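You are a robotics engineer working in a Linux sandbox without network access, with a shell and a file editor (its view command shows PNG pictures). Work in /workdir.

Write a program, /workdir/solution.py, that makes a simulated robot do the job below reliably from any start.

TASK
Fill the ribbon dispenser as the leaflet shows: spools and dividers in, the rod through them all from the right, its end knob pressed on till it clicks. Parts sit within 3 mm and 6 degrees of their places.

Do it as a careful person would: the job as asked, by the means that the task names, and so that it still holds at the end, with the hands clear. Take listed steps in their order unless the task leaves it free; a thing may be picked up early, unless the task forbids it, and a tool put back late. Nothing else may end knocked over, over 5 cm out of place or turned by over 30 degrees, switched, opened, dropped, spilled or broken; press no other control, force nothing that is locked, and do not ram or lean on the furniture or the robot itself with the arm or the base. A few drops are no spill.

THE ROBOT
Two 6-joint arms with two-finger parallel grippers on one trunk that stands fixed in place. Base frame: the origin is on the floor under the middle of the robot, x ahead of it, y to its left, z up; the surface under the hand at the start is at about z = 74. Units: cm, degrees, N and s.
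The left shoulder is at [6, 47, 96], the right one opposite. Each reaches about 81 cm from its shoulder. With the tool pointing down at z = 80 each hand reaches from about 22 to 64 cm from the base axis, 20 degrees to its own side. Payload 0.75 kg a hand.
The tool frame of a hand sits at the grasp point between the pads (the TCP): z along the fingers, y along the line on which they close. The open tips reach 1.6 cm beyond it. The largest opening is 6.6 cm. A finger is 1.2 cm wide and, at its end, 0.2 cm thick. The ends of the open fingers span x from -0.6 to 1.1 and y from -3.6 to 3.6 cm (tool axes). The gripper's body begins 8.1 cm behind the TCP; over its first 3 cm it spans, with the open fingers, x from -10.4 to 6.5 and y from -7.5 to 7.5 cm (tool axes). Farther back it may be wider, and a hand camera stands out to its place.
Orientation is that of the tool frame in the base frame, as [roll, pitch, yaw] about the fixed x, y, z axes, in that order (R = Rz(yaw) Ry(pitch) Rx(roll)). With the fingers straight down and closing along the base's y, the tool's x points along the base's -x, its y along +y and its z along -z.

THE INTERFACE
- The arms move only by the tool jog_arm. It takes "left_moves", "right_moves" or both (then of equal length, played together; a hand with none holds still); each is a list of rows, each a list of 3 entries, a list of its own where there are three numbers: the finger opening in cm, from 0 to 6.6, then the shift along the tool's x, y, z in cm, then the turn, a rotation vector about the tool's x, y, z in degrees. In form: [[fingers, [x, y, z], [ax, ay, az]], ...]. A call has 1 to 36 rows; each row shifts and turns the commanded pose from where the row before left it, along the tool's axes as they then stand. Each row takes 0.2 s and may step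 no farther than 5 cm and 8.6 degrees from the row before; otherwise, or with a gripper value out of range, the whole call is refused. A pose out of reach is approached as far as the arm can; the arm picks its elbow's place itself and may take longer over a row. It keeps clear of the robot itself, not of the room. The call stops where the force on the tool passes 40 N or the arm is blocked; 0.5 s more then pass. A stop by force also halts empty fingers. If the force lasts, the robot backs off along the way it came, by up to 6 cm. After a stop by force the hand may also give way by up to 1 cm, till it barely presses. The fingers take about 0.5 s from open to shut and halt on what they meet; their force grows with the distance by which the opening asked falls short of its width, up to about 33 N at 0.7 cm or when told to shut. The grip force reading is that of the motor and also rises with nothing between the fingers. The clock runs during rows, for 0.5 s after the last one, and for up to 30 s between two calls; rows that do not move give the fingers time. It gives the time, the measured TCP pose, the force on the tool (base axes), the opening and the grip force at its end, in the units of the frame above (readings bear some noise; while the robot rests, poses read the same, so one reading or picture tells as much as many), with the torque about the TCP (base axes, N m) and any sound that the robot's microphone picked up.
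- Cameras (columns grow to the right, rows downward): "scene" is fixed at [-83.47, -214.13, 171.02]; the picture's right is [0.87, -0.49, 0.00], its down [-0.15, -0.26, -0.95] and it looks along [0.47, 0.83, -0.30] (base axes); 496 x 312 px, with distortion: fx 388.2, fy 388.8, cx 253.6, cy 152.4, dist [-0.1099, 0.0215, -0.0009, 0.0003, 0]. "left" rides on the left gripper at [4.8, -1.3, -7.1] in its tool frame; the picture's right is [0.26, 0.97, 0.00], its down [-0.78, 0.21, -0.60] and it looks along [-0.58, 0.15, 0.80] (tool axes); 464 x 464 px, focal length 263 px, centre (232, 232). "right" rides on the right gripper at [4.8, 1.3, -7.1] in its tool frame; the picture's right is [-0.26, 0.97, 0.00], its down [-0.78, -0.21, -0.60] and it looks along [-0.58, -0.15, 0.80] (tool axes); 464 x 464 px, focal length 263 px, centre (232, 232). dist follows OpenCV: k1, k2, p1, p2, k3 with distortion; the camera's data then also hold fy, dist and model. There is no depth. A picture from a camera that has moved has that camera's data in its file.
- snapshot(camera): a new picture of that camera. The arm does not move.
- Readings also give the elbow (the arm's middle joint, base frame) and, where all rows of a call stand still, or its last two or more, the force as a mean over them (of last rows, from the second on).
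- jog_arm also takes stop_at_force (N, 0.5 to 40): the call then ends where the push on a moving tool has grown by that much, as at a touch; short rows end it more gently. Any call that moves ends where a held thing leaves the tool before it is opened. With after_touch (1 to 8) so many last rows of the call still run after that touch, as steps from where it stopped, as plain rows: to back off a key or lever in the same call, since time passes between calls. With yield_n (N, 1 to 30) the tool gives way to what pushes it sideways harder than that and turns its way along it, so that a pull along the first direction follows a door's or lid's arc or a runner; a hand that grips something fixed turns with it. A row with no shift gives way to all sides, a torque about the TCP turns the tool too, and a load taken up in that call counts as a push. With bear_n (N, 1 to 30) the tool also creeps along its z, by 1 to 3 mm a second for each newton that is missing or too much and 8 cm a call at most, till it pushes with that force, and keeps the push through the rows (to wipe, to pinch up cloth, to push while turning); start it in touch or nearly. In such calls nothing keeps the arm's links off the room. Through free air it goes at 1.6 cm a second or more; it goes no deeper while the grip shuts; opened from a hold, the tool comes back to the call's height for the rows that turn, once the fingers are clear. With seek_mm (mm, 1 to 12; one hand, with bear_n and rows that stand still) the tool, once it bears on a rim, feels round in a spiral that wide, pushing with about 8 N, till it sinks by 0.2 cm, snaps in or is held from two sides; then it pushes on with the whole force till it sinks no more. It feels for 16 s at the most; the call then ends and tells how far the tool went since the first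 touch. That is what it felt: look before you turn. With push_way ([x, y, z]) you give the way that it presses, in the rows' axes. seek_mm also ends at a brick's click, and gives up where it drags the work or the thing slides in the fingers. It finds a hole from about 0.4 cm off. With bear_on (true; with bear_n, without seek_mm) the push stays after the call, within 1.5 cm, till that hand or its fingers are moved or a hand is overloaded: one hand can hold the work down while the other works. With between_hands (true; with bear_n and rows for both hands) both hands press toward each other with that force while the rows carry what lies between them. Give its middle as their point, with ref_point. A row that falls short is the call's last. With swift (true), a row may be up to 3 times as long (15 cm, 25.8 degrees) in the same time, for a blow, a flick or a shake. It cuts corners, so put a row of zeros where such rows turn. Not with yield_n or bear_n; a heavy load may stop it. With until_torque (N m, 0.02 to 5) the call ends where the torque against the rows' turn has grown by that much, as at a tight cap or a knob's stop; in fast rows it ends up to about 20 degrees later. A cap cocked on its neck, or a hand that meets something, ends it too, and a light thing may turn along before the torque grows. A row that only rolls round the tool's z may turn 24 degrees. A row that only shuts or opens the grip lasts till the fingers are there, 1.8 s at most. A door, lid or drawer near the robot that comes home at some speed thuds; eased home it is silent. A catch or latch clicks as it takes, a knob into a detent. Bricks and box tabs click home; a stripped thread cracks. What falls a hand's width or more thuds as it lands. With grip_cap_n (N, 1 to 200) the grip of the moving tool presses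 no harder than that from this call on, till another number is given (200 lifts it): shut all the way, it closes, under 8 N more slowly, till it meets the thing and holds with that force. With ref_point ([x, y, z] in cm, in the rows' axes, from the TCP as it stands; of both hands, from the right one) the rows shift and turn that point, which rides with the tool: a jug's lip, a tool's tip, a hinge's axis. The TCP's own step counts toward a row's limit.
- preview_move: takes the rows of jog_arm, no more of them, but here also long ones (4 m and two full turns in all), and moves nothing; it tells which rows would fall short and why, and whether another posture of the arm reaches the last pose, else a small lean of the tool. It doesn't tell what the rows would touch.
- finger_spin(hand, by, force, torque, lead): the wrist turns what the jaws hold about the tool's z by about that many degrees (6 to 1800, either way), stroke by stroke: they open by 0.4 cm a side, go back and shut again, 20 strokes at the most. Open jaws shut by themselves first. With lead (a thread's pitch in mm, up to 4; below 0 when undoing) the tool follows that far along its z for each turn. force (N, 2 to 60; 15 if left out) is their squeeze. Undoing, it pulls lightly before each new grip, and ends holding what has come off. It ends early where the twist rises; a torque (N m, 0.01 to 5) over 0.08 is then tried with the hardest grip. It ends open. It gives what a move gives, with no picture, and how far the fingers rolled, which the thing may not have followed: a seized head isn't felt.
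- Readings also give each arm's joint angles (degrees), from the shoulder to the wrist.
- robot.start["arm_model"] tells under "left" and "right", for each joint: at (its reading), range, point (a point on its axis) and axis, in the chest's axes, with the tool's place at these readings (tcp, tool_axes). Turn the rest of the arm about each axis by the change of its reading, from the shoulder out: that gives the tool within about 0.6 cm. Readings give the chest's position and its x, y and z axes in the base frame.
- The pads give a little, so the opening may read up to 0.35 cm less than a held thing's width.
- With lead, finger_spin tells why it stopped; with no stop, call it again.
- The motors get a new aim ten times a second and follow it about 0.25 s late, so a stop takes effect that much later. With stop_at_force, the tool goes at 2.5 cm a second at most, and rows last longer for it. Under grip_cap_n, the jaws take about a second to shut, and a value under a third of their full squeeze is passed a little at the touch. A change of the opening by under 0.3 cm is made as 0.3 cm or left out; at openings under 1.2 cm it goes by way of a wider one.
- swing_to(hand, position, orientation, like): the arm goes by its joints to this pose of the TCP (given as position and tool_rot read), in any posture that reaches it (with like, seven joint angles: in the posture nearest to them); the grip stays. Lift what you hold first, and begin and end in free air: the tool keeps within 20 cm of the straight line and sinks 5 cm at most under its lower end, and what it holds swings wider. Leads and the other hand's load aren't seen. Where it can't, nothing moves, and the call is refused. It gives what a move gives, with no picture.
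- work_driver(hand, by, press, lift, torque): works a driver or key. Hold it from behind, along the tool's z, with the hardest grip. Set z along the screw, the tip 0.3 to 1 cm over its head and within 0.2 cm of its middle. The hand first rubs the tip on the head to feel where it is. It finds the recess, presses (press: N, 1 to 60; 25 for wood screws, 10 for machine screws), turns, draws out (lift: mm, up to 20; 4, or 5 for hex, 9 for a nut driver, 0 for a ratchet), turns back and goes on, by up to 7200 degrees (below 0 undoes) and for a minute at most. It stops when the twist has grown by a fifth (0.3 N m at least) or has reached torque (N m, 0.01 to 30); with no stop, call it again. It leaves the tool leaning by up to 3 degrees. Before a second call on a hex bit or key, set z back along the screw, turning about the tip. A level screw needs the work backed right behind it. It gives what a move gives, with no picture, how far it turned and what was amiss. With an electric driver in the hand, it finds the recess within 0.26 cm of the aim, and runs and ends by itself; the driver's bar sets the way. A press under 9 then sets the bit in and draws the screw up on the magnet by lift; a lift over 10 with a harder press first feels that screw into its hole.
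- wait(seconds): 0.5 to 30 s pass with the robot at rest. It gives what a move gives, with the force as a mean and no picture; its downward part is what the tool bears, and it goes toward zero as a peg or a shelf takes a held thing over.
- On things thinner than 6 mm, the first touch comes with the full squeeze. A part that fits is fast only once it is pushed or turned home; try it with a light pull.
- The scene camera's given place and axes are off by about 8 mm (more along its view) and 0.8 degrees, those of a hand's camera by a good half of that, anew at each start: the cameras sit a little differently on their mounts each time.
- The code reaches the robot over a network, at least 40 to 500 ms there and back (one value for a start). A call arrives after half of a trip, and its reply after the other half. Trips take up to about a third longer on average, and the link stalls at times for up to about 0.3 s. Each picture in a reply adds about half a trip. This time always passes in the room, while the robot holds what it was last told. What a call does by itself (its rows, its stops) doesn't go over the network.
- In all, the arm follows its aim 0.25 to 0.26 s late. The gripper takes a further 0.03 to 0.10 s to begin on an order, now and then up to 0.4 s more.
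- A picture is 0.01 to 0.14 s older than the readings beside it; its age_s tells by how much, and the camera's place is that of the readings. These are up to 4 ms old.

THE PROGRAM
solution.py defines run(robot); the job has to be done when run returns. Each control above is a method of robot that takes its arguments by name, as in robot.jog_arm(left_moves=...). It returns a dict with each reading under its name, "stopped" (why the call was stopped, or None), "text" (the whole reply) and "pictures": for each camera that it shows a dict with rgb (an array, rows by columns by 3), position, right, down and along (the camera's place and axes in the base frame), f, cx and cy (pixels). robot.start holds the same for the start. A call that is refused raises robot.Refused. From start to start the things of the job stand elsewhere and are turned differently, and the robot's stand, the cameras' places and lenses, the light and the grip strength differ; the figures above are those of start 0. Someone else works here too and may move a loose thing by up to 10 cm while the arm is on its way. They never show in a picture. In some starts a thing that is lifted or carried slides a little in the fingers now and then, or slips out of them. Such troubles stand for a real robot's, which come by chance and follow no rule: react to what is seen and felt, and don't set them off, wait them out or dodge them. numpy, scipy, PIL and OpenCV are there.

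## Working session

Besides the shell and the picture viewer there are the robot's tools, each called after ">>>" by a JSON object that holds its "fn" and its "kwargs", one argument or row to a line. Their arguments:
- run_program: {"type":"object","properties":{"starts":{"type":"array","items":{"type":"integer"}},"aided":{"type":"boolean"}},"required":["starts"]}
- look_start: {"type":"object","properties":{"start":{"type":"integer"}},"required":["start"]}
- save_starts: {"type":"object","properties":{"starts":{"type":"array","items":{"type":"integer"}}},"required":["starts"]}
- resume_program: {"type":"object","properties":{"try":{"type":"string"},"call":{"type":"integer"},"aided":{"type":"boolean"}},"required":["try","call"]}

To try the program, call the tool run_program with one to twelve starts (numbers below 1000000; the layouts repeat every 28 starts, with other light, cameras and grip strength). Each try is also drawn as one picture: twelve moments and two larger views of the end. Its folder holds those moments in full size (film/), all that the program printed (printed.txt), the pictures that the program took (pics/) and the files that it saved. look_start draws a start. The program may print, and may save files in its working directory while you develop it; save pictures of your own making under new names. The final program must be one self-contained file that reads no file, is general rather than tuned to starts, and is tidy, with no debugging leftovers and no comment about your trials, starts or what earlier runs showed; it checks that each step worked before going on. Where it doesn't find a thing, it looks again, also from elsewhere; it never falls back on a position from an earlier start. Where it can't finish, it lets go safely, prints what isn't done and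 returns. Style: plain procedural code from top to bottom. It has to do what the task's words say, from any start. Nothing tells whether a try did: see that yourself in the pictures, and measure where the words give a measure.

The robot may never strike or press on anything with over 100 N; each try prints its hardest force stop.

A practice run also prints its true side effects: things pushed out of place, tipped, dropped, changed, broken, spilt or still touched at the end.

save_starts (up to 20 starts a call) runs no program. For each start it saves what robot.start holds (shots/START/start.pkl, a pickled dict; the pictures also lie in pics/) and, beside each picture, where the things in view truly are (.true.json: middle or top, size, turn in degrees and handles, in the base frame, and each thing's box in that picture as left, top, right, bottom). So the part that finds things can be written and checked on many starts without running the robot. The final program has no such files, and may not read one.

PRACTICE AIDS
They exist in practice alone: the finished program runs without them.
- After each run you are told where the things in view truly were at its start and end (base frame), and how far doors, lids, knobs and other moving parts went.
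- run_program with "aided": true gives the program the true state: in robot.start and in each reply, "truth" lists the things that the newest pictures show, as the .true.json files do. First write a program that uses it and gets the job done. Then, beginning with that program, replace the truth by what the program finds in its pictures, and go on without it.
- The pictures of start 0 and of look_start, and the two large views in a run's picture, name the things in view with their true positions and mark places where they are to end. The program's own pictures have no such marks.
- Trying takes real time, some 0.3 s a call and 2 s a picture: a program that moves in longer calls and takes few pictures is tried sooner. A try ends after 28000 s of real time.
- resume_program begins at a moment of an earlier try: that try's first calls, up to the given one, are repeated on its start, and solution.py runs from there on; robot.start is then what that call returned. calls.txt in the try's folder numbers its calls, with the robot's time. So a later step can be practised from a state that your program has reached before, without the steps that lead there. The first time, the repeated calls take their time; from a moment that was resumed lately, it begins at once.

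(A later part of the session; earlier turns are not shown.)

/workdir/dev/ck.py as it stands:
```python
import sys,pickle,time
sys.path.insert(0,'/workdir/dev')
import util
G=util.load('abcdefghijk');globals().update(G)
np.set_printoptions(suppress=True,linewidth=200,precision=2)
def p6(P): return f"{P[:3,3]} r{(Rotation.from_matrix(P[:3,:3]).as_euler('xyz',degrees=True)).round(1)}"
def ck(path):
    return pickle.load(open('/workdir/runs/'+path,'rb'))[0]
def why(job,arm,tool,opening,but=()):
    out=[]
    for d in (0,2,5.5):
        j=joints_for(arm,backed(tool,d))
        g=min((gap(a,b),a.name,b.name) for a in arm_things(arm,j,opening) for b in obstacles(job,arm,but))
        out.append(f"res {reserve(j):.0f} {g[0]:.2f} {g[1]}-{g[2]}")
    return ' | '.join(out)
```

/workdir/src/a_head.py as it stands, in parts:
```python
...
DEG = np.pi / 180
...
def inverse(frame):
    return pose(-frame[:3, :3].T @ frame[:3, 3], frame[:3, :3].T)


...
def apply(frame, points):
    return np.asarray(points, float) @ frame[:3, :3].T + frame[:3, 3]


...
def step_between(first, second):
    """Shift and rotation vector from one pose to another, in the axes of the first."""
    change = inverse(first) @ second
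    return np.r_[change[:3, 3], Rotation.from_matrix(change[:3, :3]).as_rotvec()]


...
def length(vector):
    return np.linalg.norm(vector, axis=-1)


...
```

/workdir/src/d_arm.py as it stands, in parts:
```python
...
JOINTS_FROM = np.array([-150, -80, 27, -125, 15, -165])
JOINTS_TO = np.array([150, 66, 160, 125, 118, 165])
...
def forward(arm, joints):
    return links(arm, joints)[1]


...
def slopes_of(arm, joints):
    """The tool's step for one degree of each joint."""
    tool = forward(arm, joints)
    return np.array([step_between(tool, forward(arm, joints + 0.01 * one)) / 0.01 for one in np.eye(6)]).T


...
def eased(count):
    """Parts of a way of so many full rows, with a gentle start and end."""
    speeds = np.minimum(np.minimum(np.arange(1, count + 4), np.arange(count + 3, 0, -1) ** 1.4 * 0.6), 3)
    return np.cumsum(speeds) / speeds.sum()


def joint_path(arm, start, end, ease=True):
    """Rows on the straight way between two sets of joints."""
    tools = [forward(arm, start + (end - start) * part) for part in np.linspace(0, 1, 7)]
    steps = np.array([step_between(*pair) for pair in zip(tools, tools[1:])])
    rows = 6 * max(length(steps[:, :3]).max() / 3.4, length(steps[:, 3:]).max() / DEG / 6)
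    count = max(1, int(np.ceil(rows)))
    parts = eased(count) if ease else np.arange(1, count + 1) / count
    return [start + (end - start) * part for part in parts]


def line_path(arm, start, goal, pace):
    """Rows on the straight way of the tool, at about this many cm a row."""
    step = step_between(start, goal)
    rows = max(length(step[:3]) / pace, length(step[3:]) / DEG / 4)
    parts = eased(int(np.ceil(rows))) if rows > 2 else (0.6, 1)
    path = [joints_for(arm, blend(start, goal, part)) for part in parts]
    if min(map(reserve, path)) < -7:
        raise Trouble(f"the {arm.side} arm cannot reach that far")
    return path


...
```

```bash
cd /workdir && cat > dev/ed.py <<'E'
def sub(p,a,b,new):
    p='/workdir/src/'+p;s=open(p).read();i=s.index(a);j=s.index(b,i) if b else len(s);open(p,'w').write(s[:i]+new+s[j:])
def rep(p,a,b):
    p='/workdir/src/'+p;s=open(p).read();assert s.count(a)==1,(p,a,s.count(a));open(p,'w').write(s.replace(a,b))
E
cd dev && python3 - <<'E'
from ed import *
sub('d_arm.py','def joint_path(','def line_path(','''def reaching(arm, joints, place):
    """These joints, with shoulder and elbow changed to bring the tool to a place in the robot's frame."""
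    for _ in range(3):
        miss = apply(inverse(forward(arm, joints)), place)
        if length(miss) < 0.3:
            break
        slopes = slopes_of(arm, joints)[:3, :3]
        change = np.linalg.solve(slopes.T @ slopes + 0.01 * np.eye(3), slopes.T @ miss).clip(-15, 15)
        joints = np.r_[(joints[:3] + change).clip(JOINTS_FROM[:3] - 3, JOINTS_TO[:3] + 3), joints[3:]]
    return joints


def joint_path(arm, start, end, ease=True):
    """Rows between two sets of joints on which the wrist turns evenly and the tool keeps to a straight line."""
    places = np.linspace(forward(arm, start)[:3, 3], forward(arm, end)[:3, 3], 7)
    knots = np.array([reaching(arm, joints, place) for joints, place in zip(np.linspace(start, end, 7), places)])
    tools = [forward(arm, joints) for joints in knots]
    steps = np.array([step_between(*pair) for pair in zip(tools, tools[1:])])
    rows = 6 * max(length(steps[:, :3]).max() / 3.4, length(steps[:, 3:]).max() / DEG / 6)
    count = max(1, int(np.ceil(rows)))
    parts = eased(count) if ease else np.arange(1, count + 1) / count
    return list(np.array([np.interp(parts, np.linspace(0, 1, 7), column) for column in knots.T]).T)


''')
E
python3 q2.py
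```

```text
right
   0 False ends 1.2 ('load', 'board') 2.3 ('load', 'board') worst row 10/25 -0.50 ('load', 'holder') [ -0.92 -10.71   2.21] top 2.6
   1 False ends 1.2 ('load', 'board') 2.3 ('load', 'board') worst row 15/29 -3.32 ('load', 'room') [ -4.36 -12.    -2.56] top 2.6
   2 False ends 1.2 ('load', 'board') 2.3 ('load', 'board') worst row 16/29 -3.32 ('load', 'room') [-12.36 -12.    -2.56] top 2.6
   3 False ends 1.2 ('load', 'board') 2.3 ('load', 'board') worst row 15/29 -3.32 ('load', 'room') [-8.36 -8.   -2.56] top 2.6
   4 False ends 1.2 ('load', 'board') 2.3 ('load', 'board') worst row 16/29 -3.32 ('load', 'room') [ -8.36 -16.    -2.56] top 2.6
   9 False ends 1.2 ('load', 'board') 2.3 ('load', 'board') worst row 15/29 -1.32 ('load', 'room') [ -4.36 -12.    -0.56] top 2.6
   10 False ends 1.2 ('load', 'board') 2.3 ('load', 'board') worst row 15/28 -1.32 ('load', 'room') [-12.36 -12.    -0.56] top 2.6
   17 False ends 1.2 ('load', 'board') 2.3 ('load', 'board') worst row 10/28 -0.50 ('load', 'holder') [ -1.05 -10.44   3.5 ] top 5.3
   18 False ends 1.2 ('load', 'board') 2.3 ('load', 'board') worst row 16/30 -0.50 ('load', 'holder') [-2.01 -9.65  3.95] top 5.6
   19 False ends 1.2 ('load', 'board') 2.3 ('load', 'board') worst row 16/33 -0.49 ('load', 'holder') [-2.15 -9.34  5.38] top 5.6
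   22 False ends 1.2 ('load', 'board') 2.3 ('load', 'board') worst row 15/34 0.66 ('load', 'holder') [ -0.78 -10.28   8.17] top 8.6
   23 True ends 1.2 ('load', 'board') 2.3 ('load', 'board') worst row 2/38 3.00 ('forearm', 'blue') [  8.97 -14.9    4.79] top 12.6
left
   0 False ends 2.0 ('hand', 'room') 1.1 ('load', 'holder') worst row 16/25 -0.20 ('load', 'holder') [-5.61  5.71  3.64] top 4.7
   1 False ends 2.0 ('hand', 'room') 1.1 ('load', 'holder') worst row 15/32 -1.57 ('load', 'room') [-13.99  10.58  -0.02] top 4.7
   2 False ends 2.0 ('hand', 'room') 1.1 ('load', 'holder') worst row 16/33 -6.11 ('load', 'room') [-21.99  10.58  -0.02] top 4.7
   3 False ends 2.0 ('hand', 'room') 1.1 ('load', 'holder') worst row 15/32 -2.59 ('load', 'room') [-17.99  14.58  -0.02] top 4.7
   4 False ends 2.0 ('hand', 'room') 1.1 ('load', 'holder') worst row 16/33 -1.68 ('load', 'room') [-17.99   6.58  -0.02] top 4.7
   9 False ends 2.0 ('hand', 'room') 1.1 ('load', 'holder') worst row 17/32 -0.35 ('load', 'board') [-13.16  10.64   2.12] top 4.7
   10 False ends 2.0 ('hand', 'room') 1.1 ('load', 'holder') worst row 16/33 -5.86 ('load', 'room') [-21.99  10.58   1.98] top 4.7
   17 False ends 2.0 ('hand', 'room') 1.1 ('load', 'holder') worst row 17/29 0.62 ('load', 'holder') [-5.04  5.74  5.77] top 7.7
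   18 False ends 2.0 ('hand', 'room') 1.1 ('load', 'holder') worst row 19/28 -0.16 ('load', 'holder') [-5.48  5.4   4.6 ] top 5.3
   19 False ends 2.0 ('hand', 'room') 1.1 ('load', 'holder') worst row 19/32 1.22 ('load', 'holder') [-5.56  5.15  6.58] top 7.7
   20 True ends 2.0 ('hand', 'room') 1.1 ('load', 'holder') worst row 15/31 1.94 ('load', 'holder') [-6.96  4.85  7.04] top 10.7
right
   0 False ends 1.2 ('load', 'board') 2.3 ('load', 'board') worst row 16/24 -0.16 ('load', 'board') [ -5.36 -11.38   1.71] top 2.6
   1 False ends 1.2 ('load', 'board') 2.3 ('load', 'board') worst row 13/28 -3.64 ('load', 'room') [ -0.21 -24.42  -2.75] top 2.6
   2 False ends 1.2 ('load', 'board') 2.3 ('load', 'board') worst row 12/28 -3.64 ('load', 'room') [ -8.21 -24.42  -2.75] top 2.6
   3 False ends 1.2 ('load', 'board') 2.3 ('load', 'board') worst row 13/29 -3.64 ('load', 'room') [ -4.21 -20.42  -2.75] top 2.6
   4 False ends 1.2 ('load', 'board') 2.3 ('load', 'board') worst row 12/27 -3.64 ('load', 'room') [ -4.21 -28.42  -2.75] top 2.6
   9 False ends 1.2 ('load', 'board') 2.3 ('load', 'board') worst row 14/30 -1.64 ('load', 'room') [ -0.21 -24.42  -0.75] top 2.6
   10 False ends 1.2 ('load', 'board') 2.3 ('load', 'board') worst row 13/29 -1.64 ('load', 'room') [ -8.21 -24.42  -0.75] top 2.6
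   17 False ends 1.2 ('load', 'board') 2.3 ('load', 'board') worst row 15/28 0.38 ('load', 'holder') [ -4.19 -12.82   3.88] top 5.3
   18 False ends 1.2 ('load', 'board') 2.3 ('load', 'board') worst row 19/27 0.26 ('load', 'holder') [ -5.02 -11.54   2.6 ] top 5.6
   19 False ends 1.2 ('load', 'board') 2.3 ('load', 'board') worst row 19/31 0.51 ('load', 'holder') [ -4.82 -11.55   4.73] top 5.6
   22 False ends 1.2 ('load', 'board') 2.3 ('load', 'board') worst row 20/33 1.09 ('load', 'holder') [ -4.58 -11.3    7.75] top 8.6
   23 True ends 1.2 ('load', 'board') 2.3 ('load', 'board') worst row 2/36 3.00 ('forearm', 'blue') [  9.01 -28.67   4.82] top 12.6
left
   0 False ends 2.3 ('load', 'board') 1.1 ('load', 'holder') worst row 17/27 -0.20 ('load', 'holder') [-5.08 -2.31  3.82] top 4.7
   1 False ends 2.3 ('load', 'board') 1.1 ('load', 'holder') worst row 13/30 -1.37 ('load', 'room') [-8.92 -0.18 -0.46] top 4.7
   2 False ends 2.3 ('load', 'board') 1.1 ('load', 'holder') worst row 12/30 -1.37 ('load', 'room') [-16.92  -0.18  -0.46] top 4.7
   3 False ends 2.3 ('load', 'board') 1.1 ('load', 'holder') worst row 12/30 -1.37 ('load', 'room') [-12.92   3.82  -0.46] top 4.7
   4 False ends 2.3 ('load', 'board') 1.1 ('load', 'holder') worst row 13/30 -1.37 ('load', 'room') [-12.92  -4.18  -0.46] top 4.7
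   9 False ends 2.3 ('load', 'board') 1.1 ('load', 'holder') worst row 13/30 -0.27 ('load', 'board') [-8.92 -0.18  1.54] top 4.7
   10 False ends 2.3 ('load', 'board') 1.1 ('load', 'holder') worst row 23/29 0.00 ('load', 'holder') [-5.18 -3.17  3.64] top 4.7
   17 False ends 2.3 ('load', 'board') 1.1 ('load', 'holder') worst row 16/32 0.77 ('load', 'holder') [-5.9  -2.04  5.34] top 7.7
   18 False ends 2.3 ('load', 'board') 1.1 ('load', 'holder') worst row 20/30 0.11 ('load', 'holder') [-5.08 -2.31  4.81] top 5.3
   19 False ends 2.3 ('load', 'board') 1.1 ('load', 'holder') worst row 23/35 0.90 ('load', 'divider 3') [-4.   -2.69  6.83] top 7.7
   22 False ends 2.3 ('load', 'board') 1.1 ('load', 'holder') worst row 24/37 1.38 ('load', 'divider 3') [-3.84 -2.8   9.83] top 10.7
   23 True ends 2.3 ('load', 'board') 1.1 ('load', 'holder') worst row 37/40 2.58 ('load', 'holder') [-0.02 -4.91  6.74] top 14.7
```

```bash
cd /workdir; wc -l src/*.py; cat src/a_head.py src/b_model.py
```

```text
   89 src/a_head.py
  198 src/b_model.py
  282 src/c_fit.py
  366 src/d_arm.py
  333 src/e_see.py
  258 src/f_hand.py
   80 src/g_start.py
  119 src/h_divider.py
   99 src/i_spool.py
  120 src/j_rod.py
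   20 src/k_run.py
 1964 total
"""Fill the ribbon dispenser: four dividers, five spools, the rod and its end knob.

All places are in the board's frame: origin under the middle of the holder, on top of the
board, x ahead, y to the left, z up, in cm. The hand cameras are located against a model of
the kit in every picture, and that corrects what the arms read.
"""
from functools import lru_cache
from itertools import product
from types import SimpleNamespace as Record

import cv2
import numpy as np
from scipy.spatial import ConvexHull
from scipy.spatial.transform import Rotation

DEG = np.pi / 180
X, Y, Z = np.eye(3)


class Trouble(Exception):
    """A step that has not worked."""


class Dropped(Trouble):
    """A thing has left the fingers."""


# ---------------------------------------------------------------- poses

def turn(axis, degrees):
    return cv2.Rodrigues(np.asarray(axis, float) * (degrees * DEG))[0]


def pose(place=(0, 0, 0), axes=np.eye(3)):
    result = np.eye(4)
    result[:3, :3], result[:3, 3] = axes, place
    return result


def inverse(frame):
    return pose(-frame[:3, :3].T @ frame[:3, 3], frame[:3, :3].T)


def about_face(frame):
    """The same place, turned half round its own z."""
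    return frame * [-1, -1, 1, 1]


def apply(frame, points):
    return np.asarray(points, float) @ frame[:3, :3].T + frame[:3, 3]


def shifted(frame, by):
    return pose(by) @ frame


def step_pose(step):
    """The pose made by a shift and a rotation vector (radians)."""
    return pose(step[:3], Rotation.from_rotvec(step[3:]).as_matrix())


def step_between(first, second):
    """Shift and rotation vector from one pose to another, in the axes of the first."""
    change = inverse(first) @ second
    return np.r_[change[:3, 3], Rotation.from_matrix(change[:3, :3]).as_rotvec()]


def blend(first, second, part):
    """The pose that lies this part of the straight way from one pose to another."""
    return first @ step_pose(part * step_between(first, second))


def spread(shift, degrees):
    """Covariance of a pose from the standard deviations of its shift and turn."""
    return np.diag(np.r_[np.broadcast_to(shift, 3), np.broadcast_to(degrees, 3) * DEG] ** 2)


def length(vector):
    return np.linalg.norm(vector, axis=-1)


def unit(vector):
    return vector / (length(vector)[..., None] + 1e-12)


def angle_between(first, second):
    return np.arccos(np.clip(unit(first) @ unit(second), -1, 1)) / DEG


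# ---------------------------------------------------------------- models of the things

SURFACE_Z = 74.0                # the table's top in the robot's frame
TABLE_Z = -0.9
AXIS_Z = 3.9                    # height of the rod's axis in the holder
FLOOR_Z = 1.2                   # the holder's floor
HALF_LENGTH = 8.7               # of the holder
SLOTS = (4.8, 1.6, -1.6, -4.8)
BAYS = {"red": 6.4, "yellow": 3.2, "green": 0.0, "blue": -3.2, "purple": -6.4}
RACK = [(8.8, y) for y in (-15.0, -19.5, -24.0, -28.5)]
CRADLES = [(7.5, 16), (7.5, 24), (7.5, 32), (-3, 24), (-3, 32)]
ROD_REST, KNOB_REST = (-9.1, -31, 2.0), (-7, 15.5, 1.36)
DIVIDER_OUTLINE = np.array([(-3.1, 0), (3.1, 0), (3.1, 4.5), (1.2, 7.8), (-1.2, 7.8), (-3.1, 4.5)])
DIVIDER_MIDDLE = 3.6 * Z
SPOOL_RADIUS, SPOOL_HALF = 2.5, 1.1
KNOB_RADIUS, KNOB_HALF = 1.2, 1.0   # of the rod's head too
ROD_TIP = 19.8                  # from the middle of the rod's head
TIP = np.array([0.33, 0, 1.6])  # the middle of the fingertips in the tool's frame
MOST_FACES = 34

# logarithms of brightness, red / green and blue / green of an upward face, less those of white
COLOURS = {
    "teal": (-0.7, -0.5, 0.03), "brown": (-0.4, 0.23, -0.24), "board": (-0.2, 0.12, -0.18),
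    "divider": (-0.35, 0.15, -0.25), "rod": (-0.6, 0.26, -0.28), "knob": (-0.95, 0.3, -0.21),
    "table": (-0.42, -0.03, 0.02), "white": (0.0, 0.0, 0.0), "finger": (-1.5, 0.0, 0.0),
    "hole": (-0.7, 0.0, 0.0), "red": (-0.7, 0.95, 0.04), "yellow": (-0.3, 0.18, -0.95),
    "green": (-0.8, -0.48, -0.35), "blue": (-0.65, -0.21, 0.47), "purple": (-0.5, 0.36, 0.62),
}
MATERIALS = list(COLOURS)
LOOKS = np.array(list(COLOURS.values()))


def box(x0, x1, y0, y1, z0, z1):
    return np.array([[x, y, z] for x in (x0, x1) for y in (y0, y1) for z in (z0, z1)], float)


def plate(outline, *ys):
    """Corners of an outline in x and z, repeated at each y."""
    return np.array([[x, y, z] for y in ys for x, z in outline], float)


def disc(radius, *ys, z=0.0, sides=32):
    angles = (np.arange(sides) + 0.5) * 2 * np.pi / sides
    return plate(np.c_[radius * np.cos(angles), z + radius * np.sin(angles)], *ys)


def make_shape(solids, spacing=0.25):
    """Face planes and points along the edges of a list of (corners, material) convex solids."""
    planes, edges = [], []
    for number, (corners, _) in enumerate(solids):
        faces = []
        for face in ConvexHull(corners).equations:
            if not any(np.abs(face - known).max() < 1e-4 for known in faces):
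                faces.append(face)
        faces = np.array(faces)
        planes.append(faces[np.arange(MOST_FACES) % len(faces)])
        on = (np.abs(corners @ faces[:, :3].T + faces[:, 3]) < 1e-5).astype(int)
        for i, j in zip(*np.nonzero(np.triu(on @ on.T >= 2, 1))):
            run = corners[j] - corners[i]
            if length(run) < 0.06:
                continue
            sides = faces[np.flatnonzero(on[i] & on[j])[:2], :3].ravel()
            count = max(1, int(length(run) / spacing / (3 if length(run) > 22 else 1)))
            edges += [np.r_[corners[i] + run * (k + 0.5) / count, unit(run), sides, number]
                      for k in range(count)]
    edges = np.array(edges)
    middles = np.array([(corners.min(0) + corners.max(0)) / 2 for corners, _ in solids])
    return Record(
        planes=np.array(planes), middles=middles,
        halves=np.array([np.ptp(corners, axis=0) / 2 for corners, _ in solids]),
        radii=np.array([length(solid[0] - middle).max() for solid, middle in zip(solids, middles)]),
        materials=np.array([MATERIALS.index(material) for _, material in solids]),
        corners=np.vstack([corners for corners, _ in solids]),
        points=edges[:, :3], runs=edges[:, 3:6], sides=edges[:, 6:12].reshape(-1, 2, 3),
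        owners=edges[:, 12].astype(int))


def holder_shape():
    angles = np.arange(15, 166, 15) * DEG
    end = [(3.4, FLOOR_Z), *zip(2.6 * np.cos(angles), AXIS_Z + 2.6 * np.sin(angles)), (-3.4, FLOOR_Z)]
    rib = ((0.25, FLOOR_Z), (0.25, 2.88), (0.4, 3.18), (0.75, 3.18), (0.75, FLOOR_Z))
    solids = [(box(-4, 4, -HALF_LENGTH, HALF_LENGTH, 0, FLOOR_Z), "teal")]
    for s in (1, -1):
        solids += [(plate(end, s * 7.7, s * HALF_LENGTH), "teal"),
                   (disc(0.7, s * 7.69, s * 8.71, z=AXIS_Z, sides=16), "hole"),
                   (box(s * 3.2, s * 3.6, -7.7, 7.7, FLOOR_Z, 2.36), "teal")]
        solids += [(box(s * 1.51, s * 2.0, max(y - 1.34, -7.7), min(y + 1.34, 7.7), FLOOR_Z, 1.89), "brown")
                   for y in BAYS.values()]
        solids += [(np.array([[s * x, slot + t * y, z] for x in (2.63, 3.18) for y, z in rib]), "teal")
                   for slot in SLOTS for t in (1, -1)]
    return make_shape(solids)


def board_shape():
    blocks = [box(-10.25, -7.95, y - 0.5, y + 0.5, 0, 1.55) for y in (-15.05, -28.8)]
    for s in (1, -1):
        for t in (1, -1):
            blocks += [box(s * 1.9, s * 4.89, t * 8.82, t * 9.59, 0, 0.77),
                       box(s * 4.12, s * 4.89, t * 6.6, t * 8.82, 0, 0.77)]
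        blocks += [box(x - 2, x + 2, y + s * 0.27, y + s * 0.85, 0, 1.35) for x, y in RACK]
        blocks += [box(x + s * 1.5, x + s * 2, y - 1.5, y + 1.5, 0, 0.68) for x, y in CRADLES]
        blocks += [box(-9.1 + s * 0.5, -9.1 + s * 1.15, y - 0.5, y + 0.5, 1.55, 2.17) for y in (-15.05, -28.8)]
        blocks += [box(-7 + s * 0.73, -7 + s * 1.22, 14, 17, 0, 0.4)]
    return make_shape([(box(-13, 13, -36, 36, TABLE_Z, 0), "board")] + [(block, "brown") for block in blocks])


def divider_shape():
    """Its origin is the middle of its foot; y runs through it."""
    hole = disc(0.8, -0.21, 0.21, z=AXIS_Z - FLOOR_Z, sides=16)
    return make_shape([(plate(DIVIDER_OUTLINE, -0.2, 0.2), "divider"), (hole, "hole")], 0.15)


@lru_cache(maxsize=None)
def spool_shape(colour):
    """Its origin is its middle; y is its axis, as for the rod and the knob."""
    return make_shape([
        (disc(SPOOL_RADIUS, 0.95, SPOOL_HALF), "white"), (disc(SPOOL_RADIUS, -0.95, -SPOOL_HALF), "white"),
        (disc(2.4, -0.95, 0.95), colour), (disc(1.82, -1.105, 1.105), colour),
        (disc(1.27, -1.11, 1.11), "white"), (disc(0.72, -1.115, 1.115, sides=16), "hole")], 0.15)


def rod_shape():
    shaft = np.r_[disc(0.45, 1, ROD_TIP - 0.55, sides=16), disc(0.19, ROD_TIP, sides=16)]
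    return make_shape([(shaft, "rod"), (disc(KNOB_RADIUS, -KNOB_HALF, KNOB_HALF), "knob")], 0.15)


def knob_shape():
    """Its hole opens toward -y."""
    hole = disc(0.6, -KNOB_HALF - 0.01, 0, sides=16)
    return make_shape([(disc(KNOB_RADIUS, -KNOB_HALF, KNOB_HALF), "knob"), (hole, "hole")], 0.1)


def finger_corners(side, opening):
    """The wedge of one finger and the thicker root behind it, in the tool's frame."""
    wedge = np.r_[box(-0.17, 0.83, 0, 0.15, 1.6, 1.6)[::2], box(-1.97, 1.85, 0.49, 2.4, -3.5, -3.5)[::2]]
    root = np.r_[wedge[4:], box(-2.6, 2.9, 0.55, 2.6, -4.2, -4.2)[::2], box(-2.8, 2.9, 0.6, 2.8, -6.6, -6.6)[::2]]
    return [(part + [0, opening / 2, 0]) * [1, side, 1] for part in (wedge, root)]


def hand_corners(sign, opening):
    """Fingers, rail, both cameras and wrist, in the tool's frame."""
    housing = [(-2.6, -11.4), (-8.8, -8.9), (-10.6, -11.6), (-6.5, -14.2), (-2.6, -13.2)]
    return [*finger_corners(1, opening), *finger_corners(-1, opening), box(-2.6, 2.6, -7.5, 7.5, -11, -7.4),
            box(2.6, 6.3, -1.1, 1.1, -9, -6.3) - 1.3 * sign * Y, plate(housing, -2.4, 2.4),
            box(-3.5, 3.5, -3.5, 3.5, -23.5, -11)]


@lru_cache(maxsize=None)
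def hand_shape(sign, opening):
    return make_shape([(corners, "finger") for corners in hand_corners(sign, opening)], 0.4)


@lru_cache(maxsize=None)
def leaflet_shape():
    """Its origin is on the table, under the middle of the page's lower edge."""
    return make_shape([(plate([(0, 0.3), (13.2, 26.9), (19.3, 0.3)], -21, 21), "white")], 0.15)


def finger_shape(opening):
    shape = make_shape([(finger_corners(side, opening)[0], "finger") for side in (1, -1)], 0.1)
    ends = shape.points[:, 2] > -2.2
    for name in ("points", "runs", "sides", "owners"):
        setattr(shape, name, getattr(shape, name)[ends])
    return shape


def make_thing(name, shape, where, lost=False):
    return Record(name=name, shape=shape, pose=where, lost=lost)


def is_divider(thing):
    return thing.name.startswith("divider")


def size_of(thing):
    """Radius and half the length of a round thing."""
    return (SPOOL_RADIUS, SPOOL_HALF) if thing.name in BAYS else (KNOB_RADIUS, KNOB_HALF)


def corners_of(thing):
    return apply(thing.pose, thing.shape.corners)


def gap(first, second, most=3.0):
    """The free distance between two things, or a little less; below zero where they overlap."""
    for one, other in ((first, second), (second, first)):
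        shape, into = other.shape, inverse(other.pose) @ one.pose
        apart = length(np.maximum(np.abs(apply(into, one.shape.middles)[:, None] - shape.middles) - shape.halves, 0))
        close = apart < one.shape.radii[:, None] + most
        if not close.any():
            break
        points, solids = apply(into, one.shape.points[close.any(1)[one.shape.owners]]), np.flatnonzero(close.any(0))
        outside = (np.abs(points[:, None] - shape.middles[solids]) - shape.halves[solids]).max(2)
        point, solid = np.nonzero(outside < most)
        planes = shape.planes[solids[solid]]
        heights = np.einsum("nfk,nk->nf", planes[..., :3], points[point]) + planes[..., 3]
        most = heights.max(1).min(initial=most)
    return most
```

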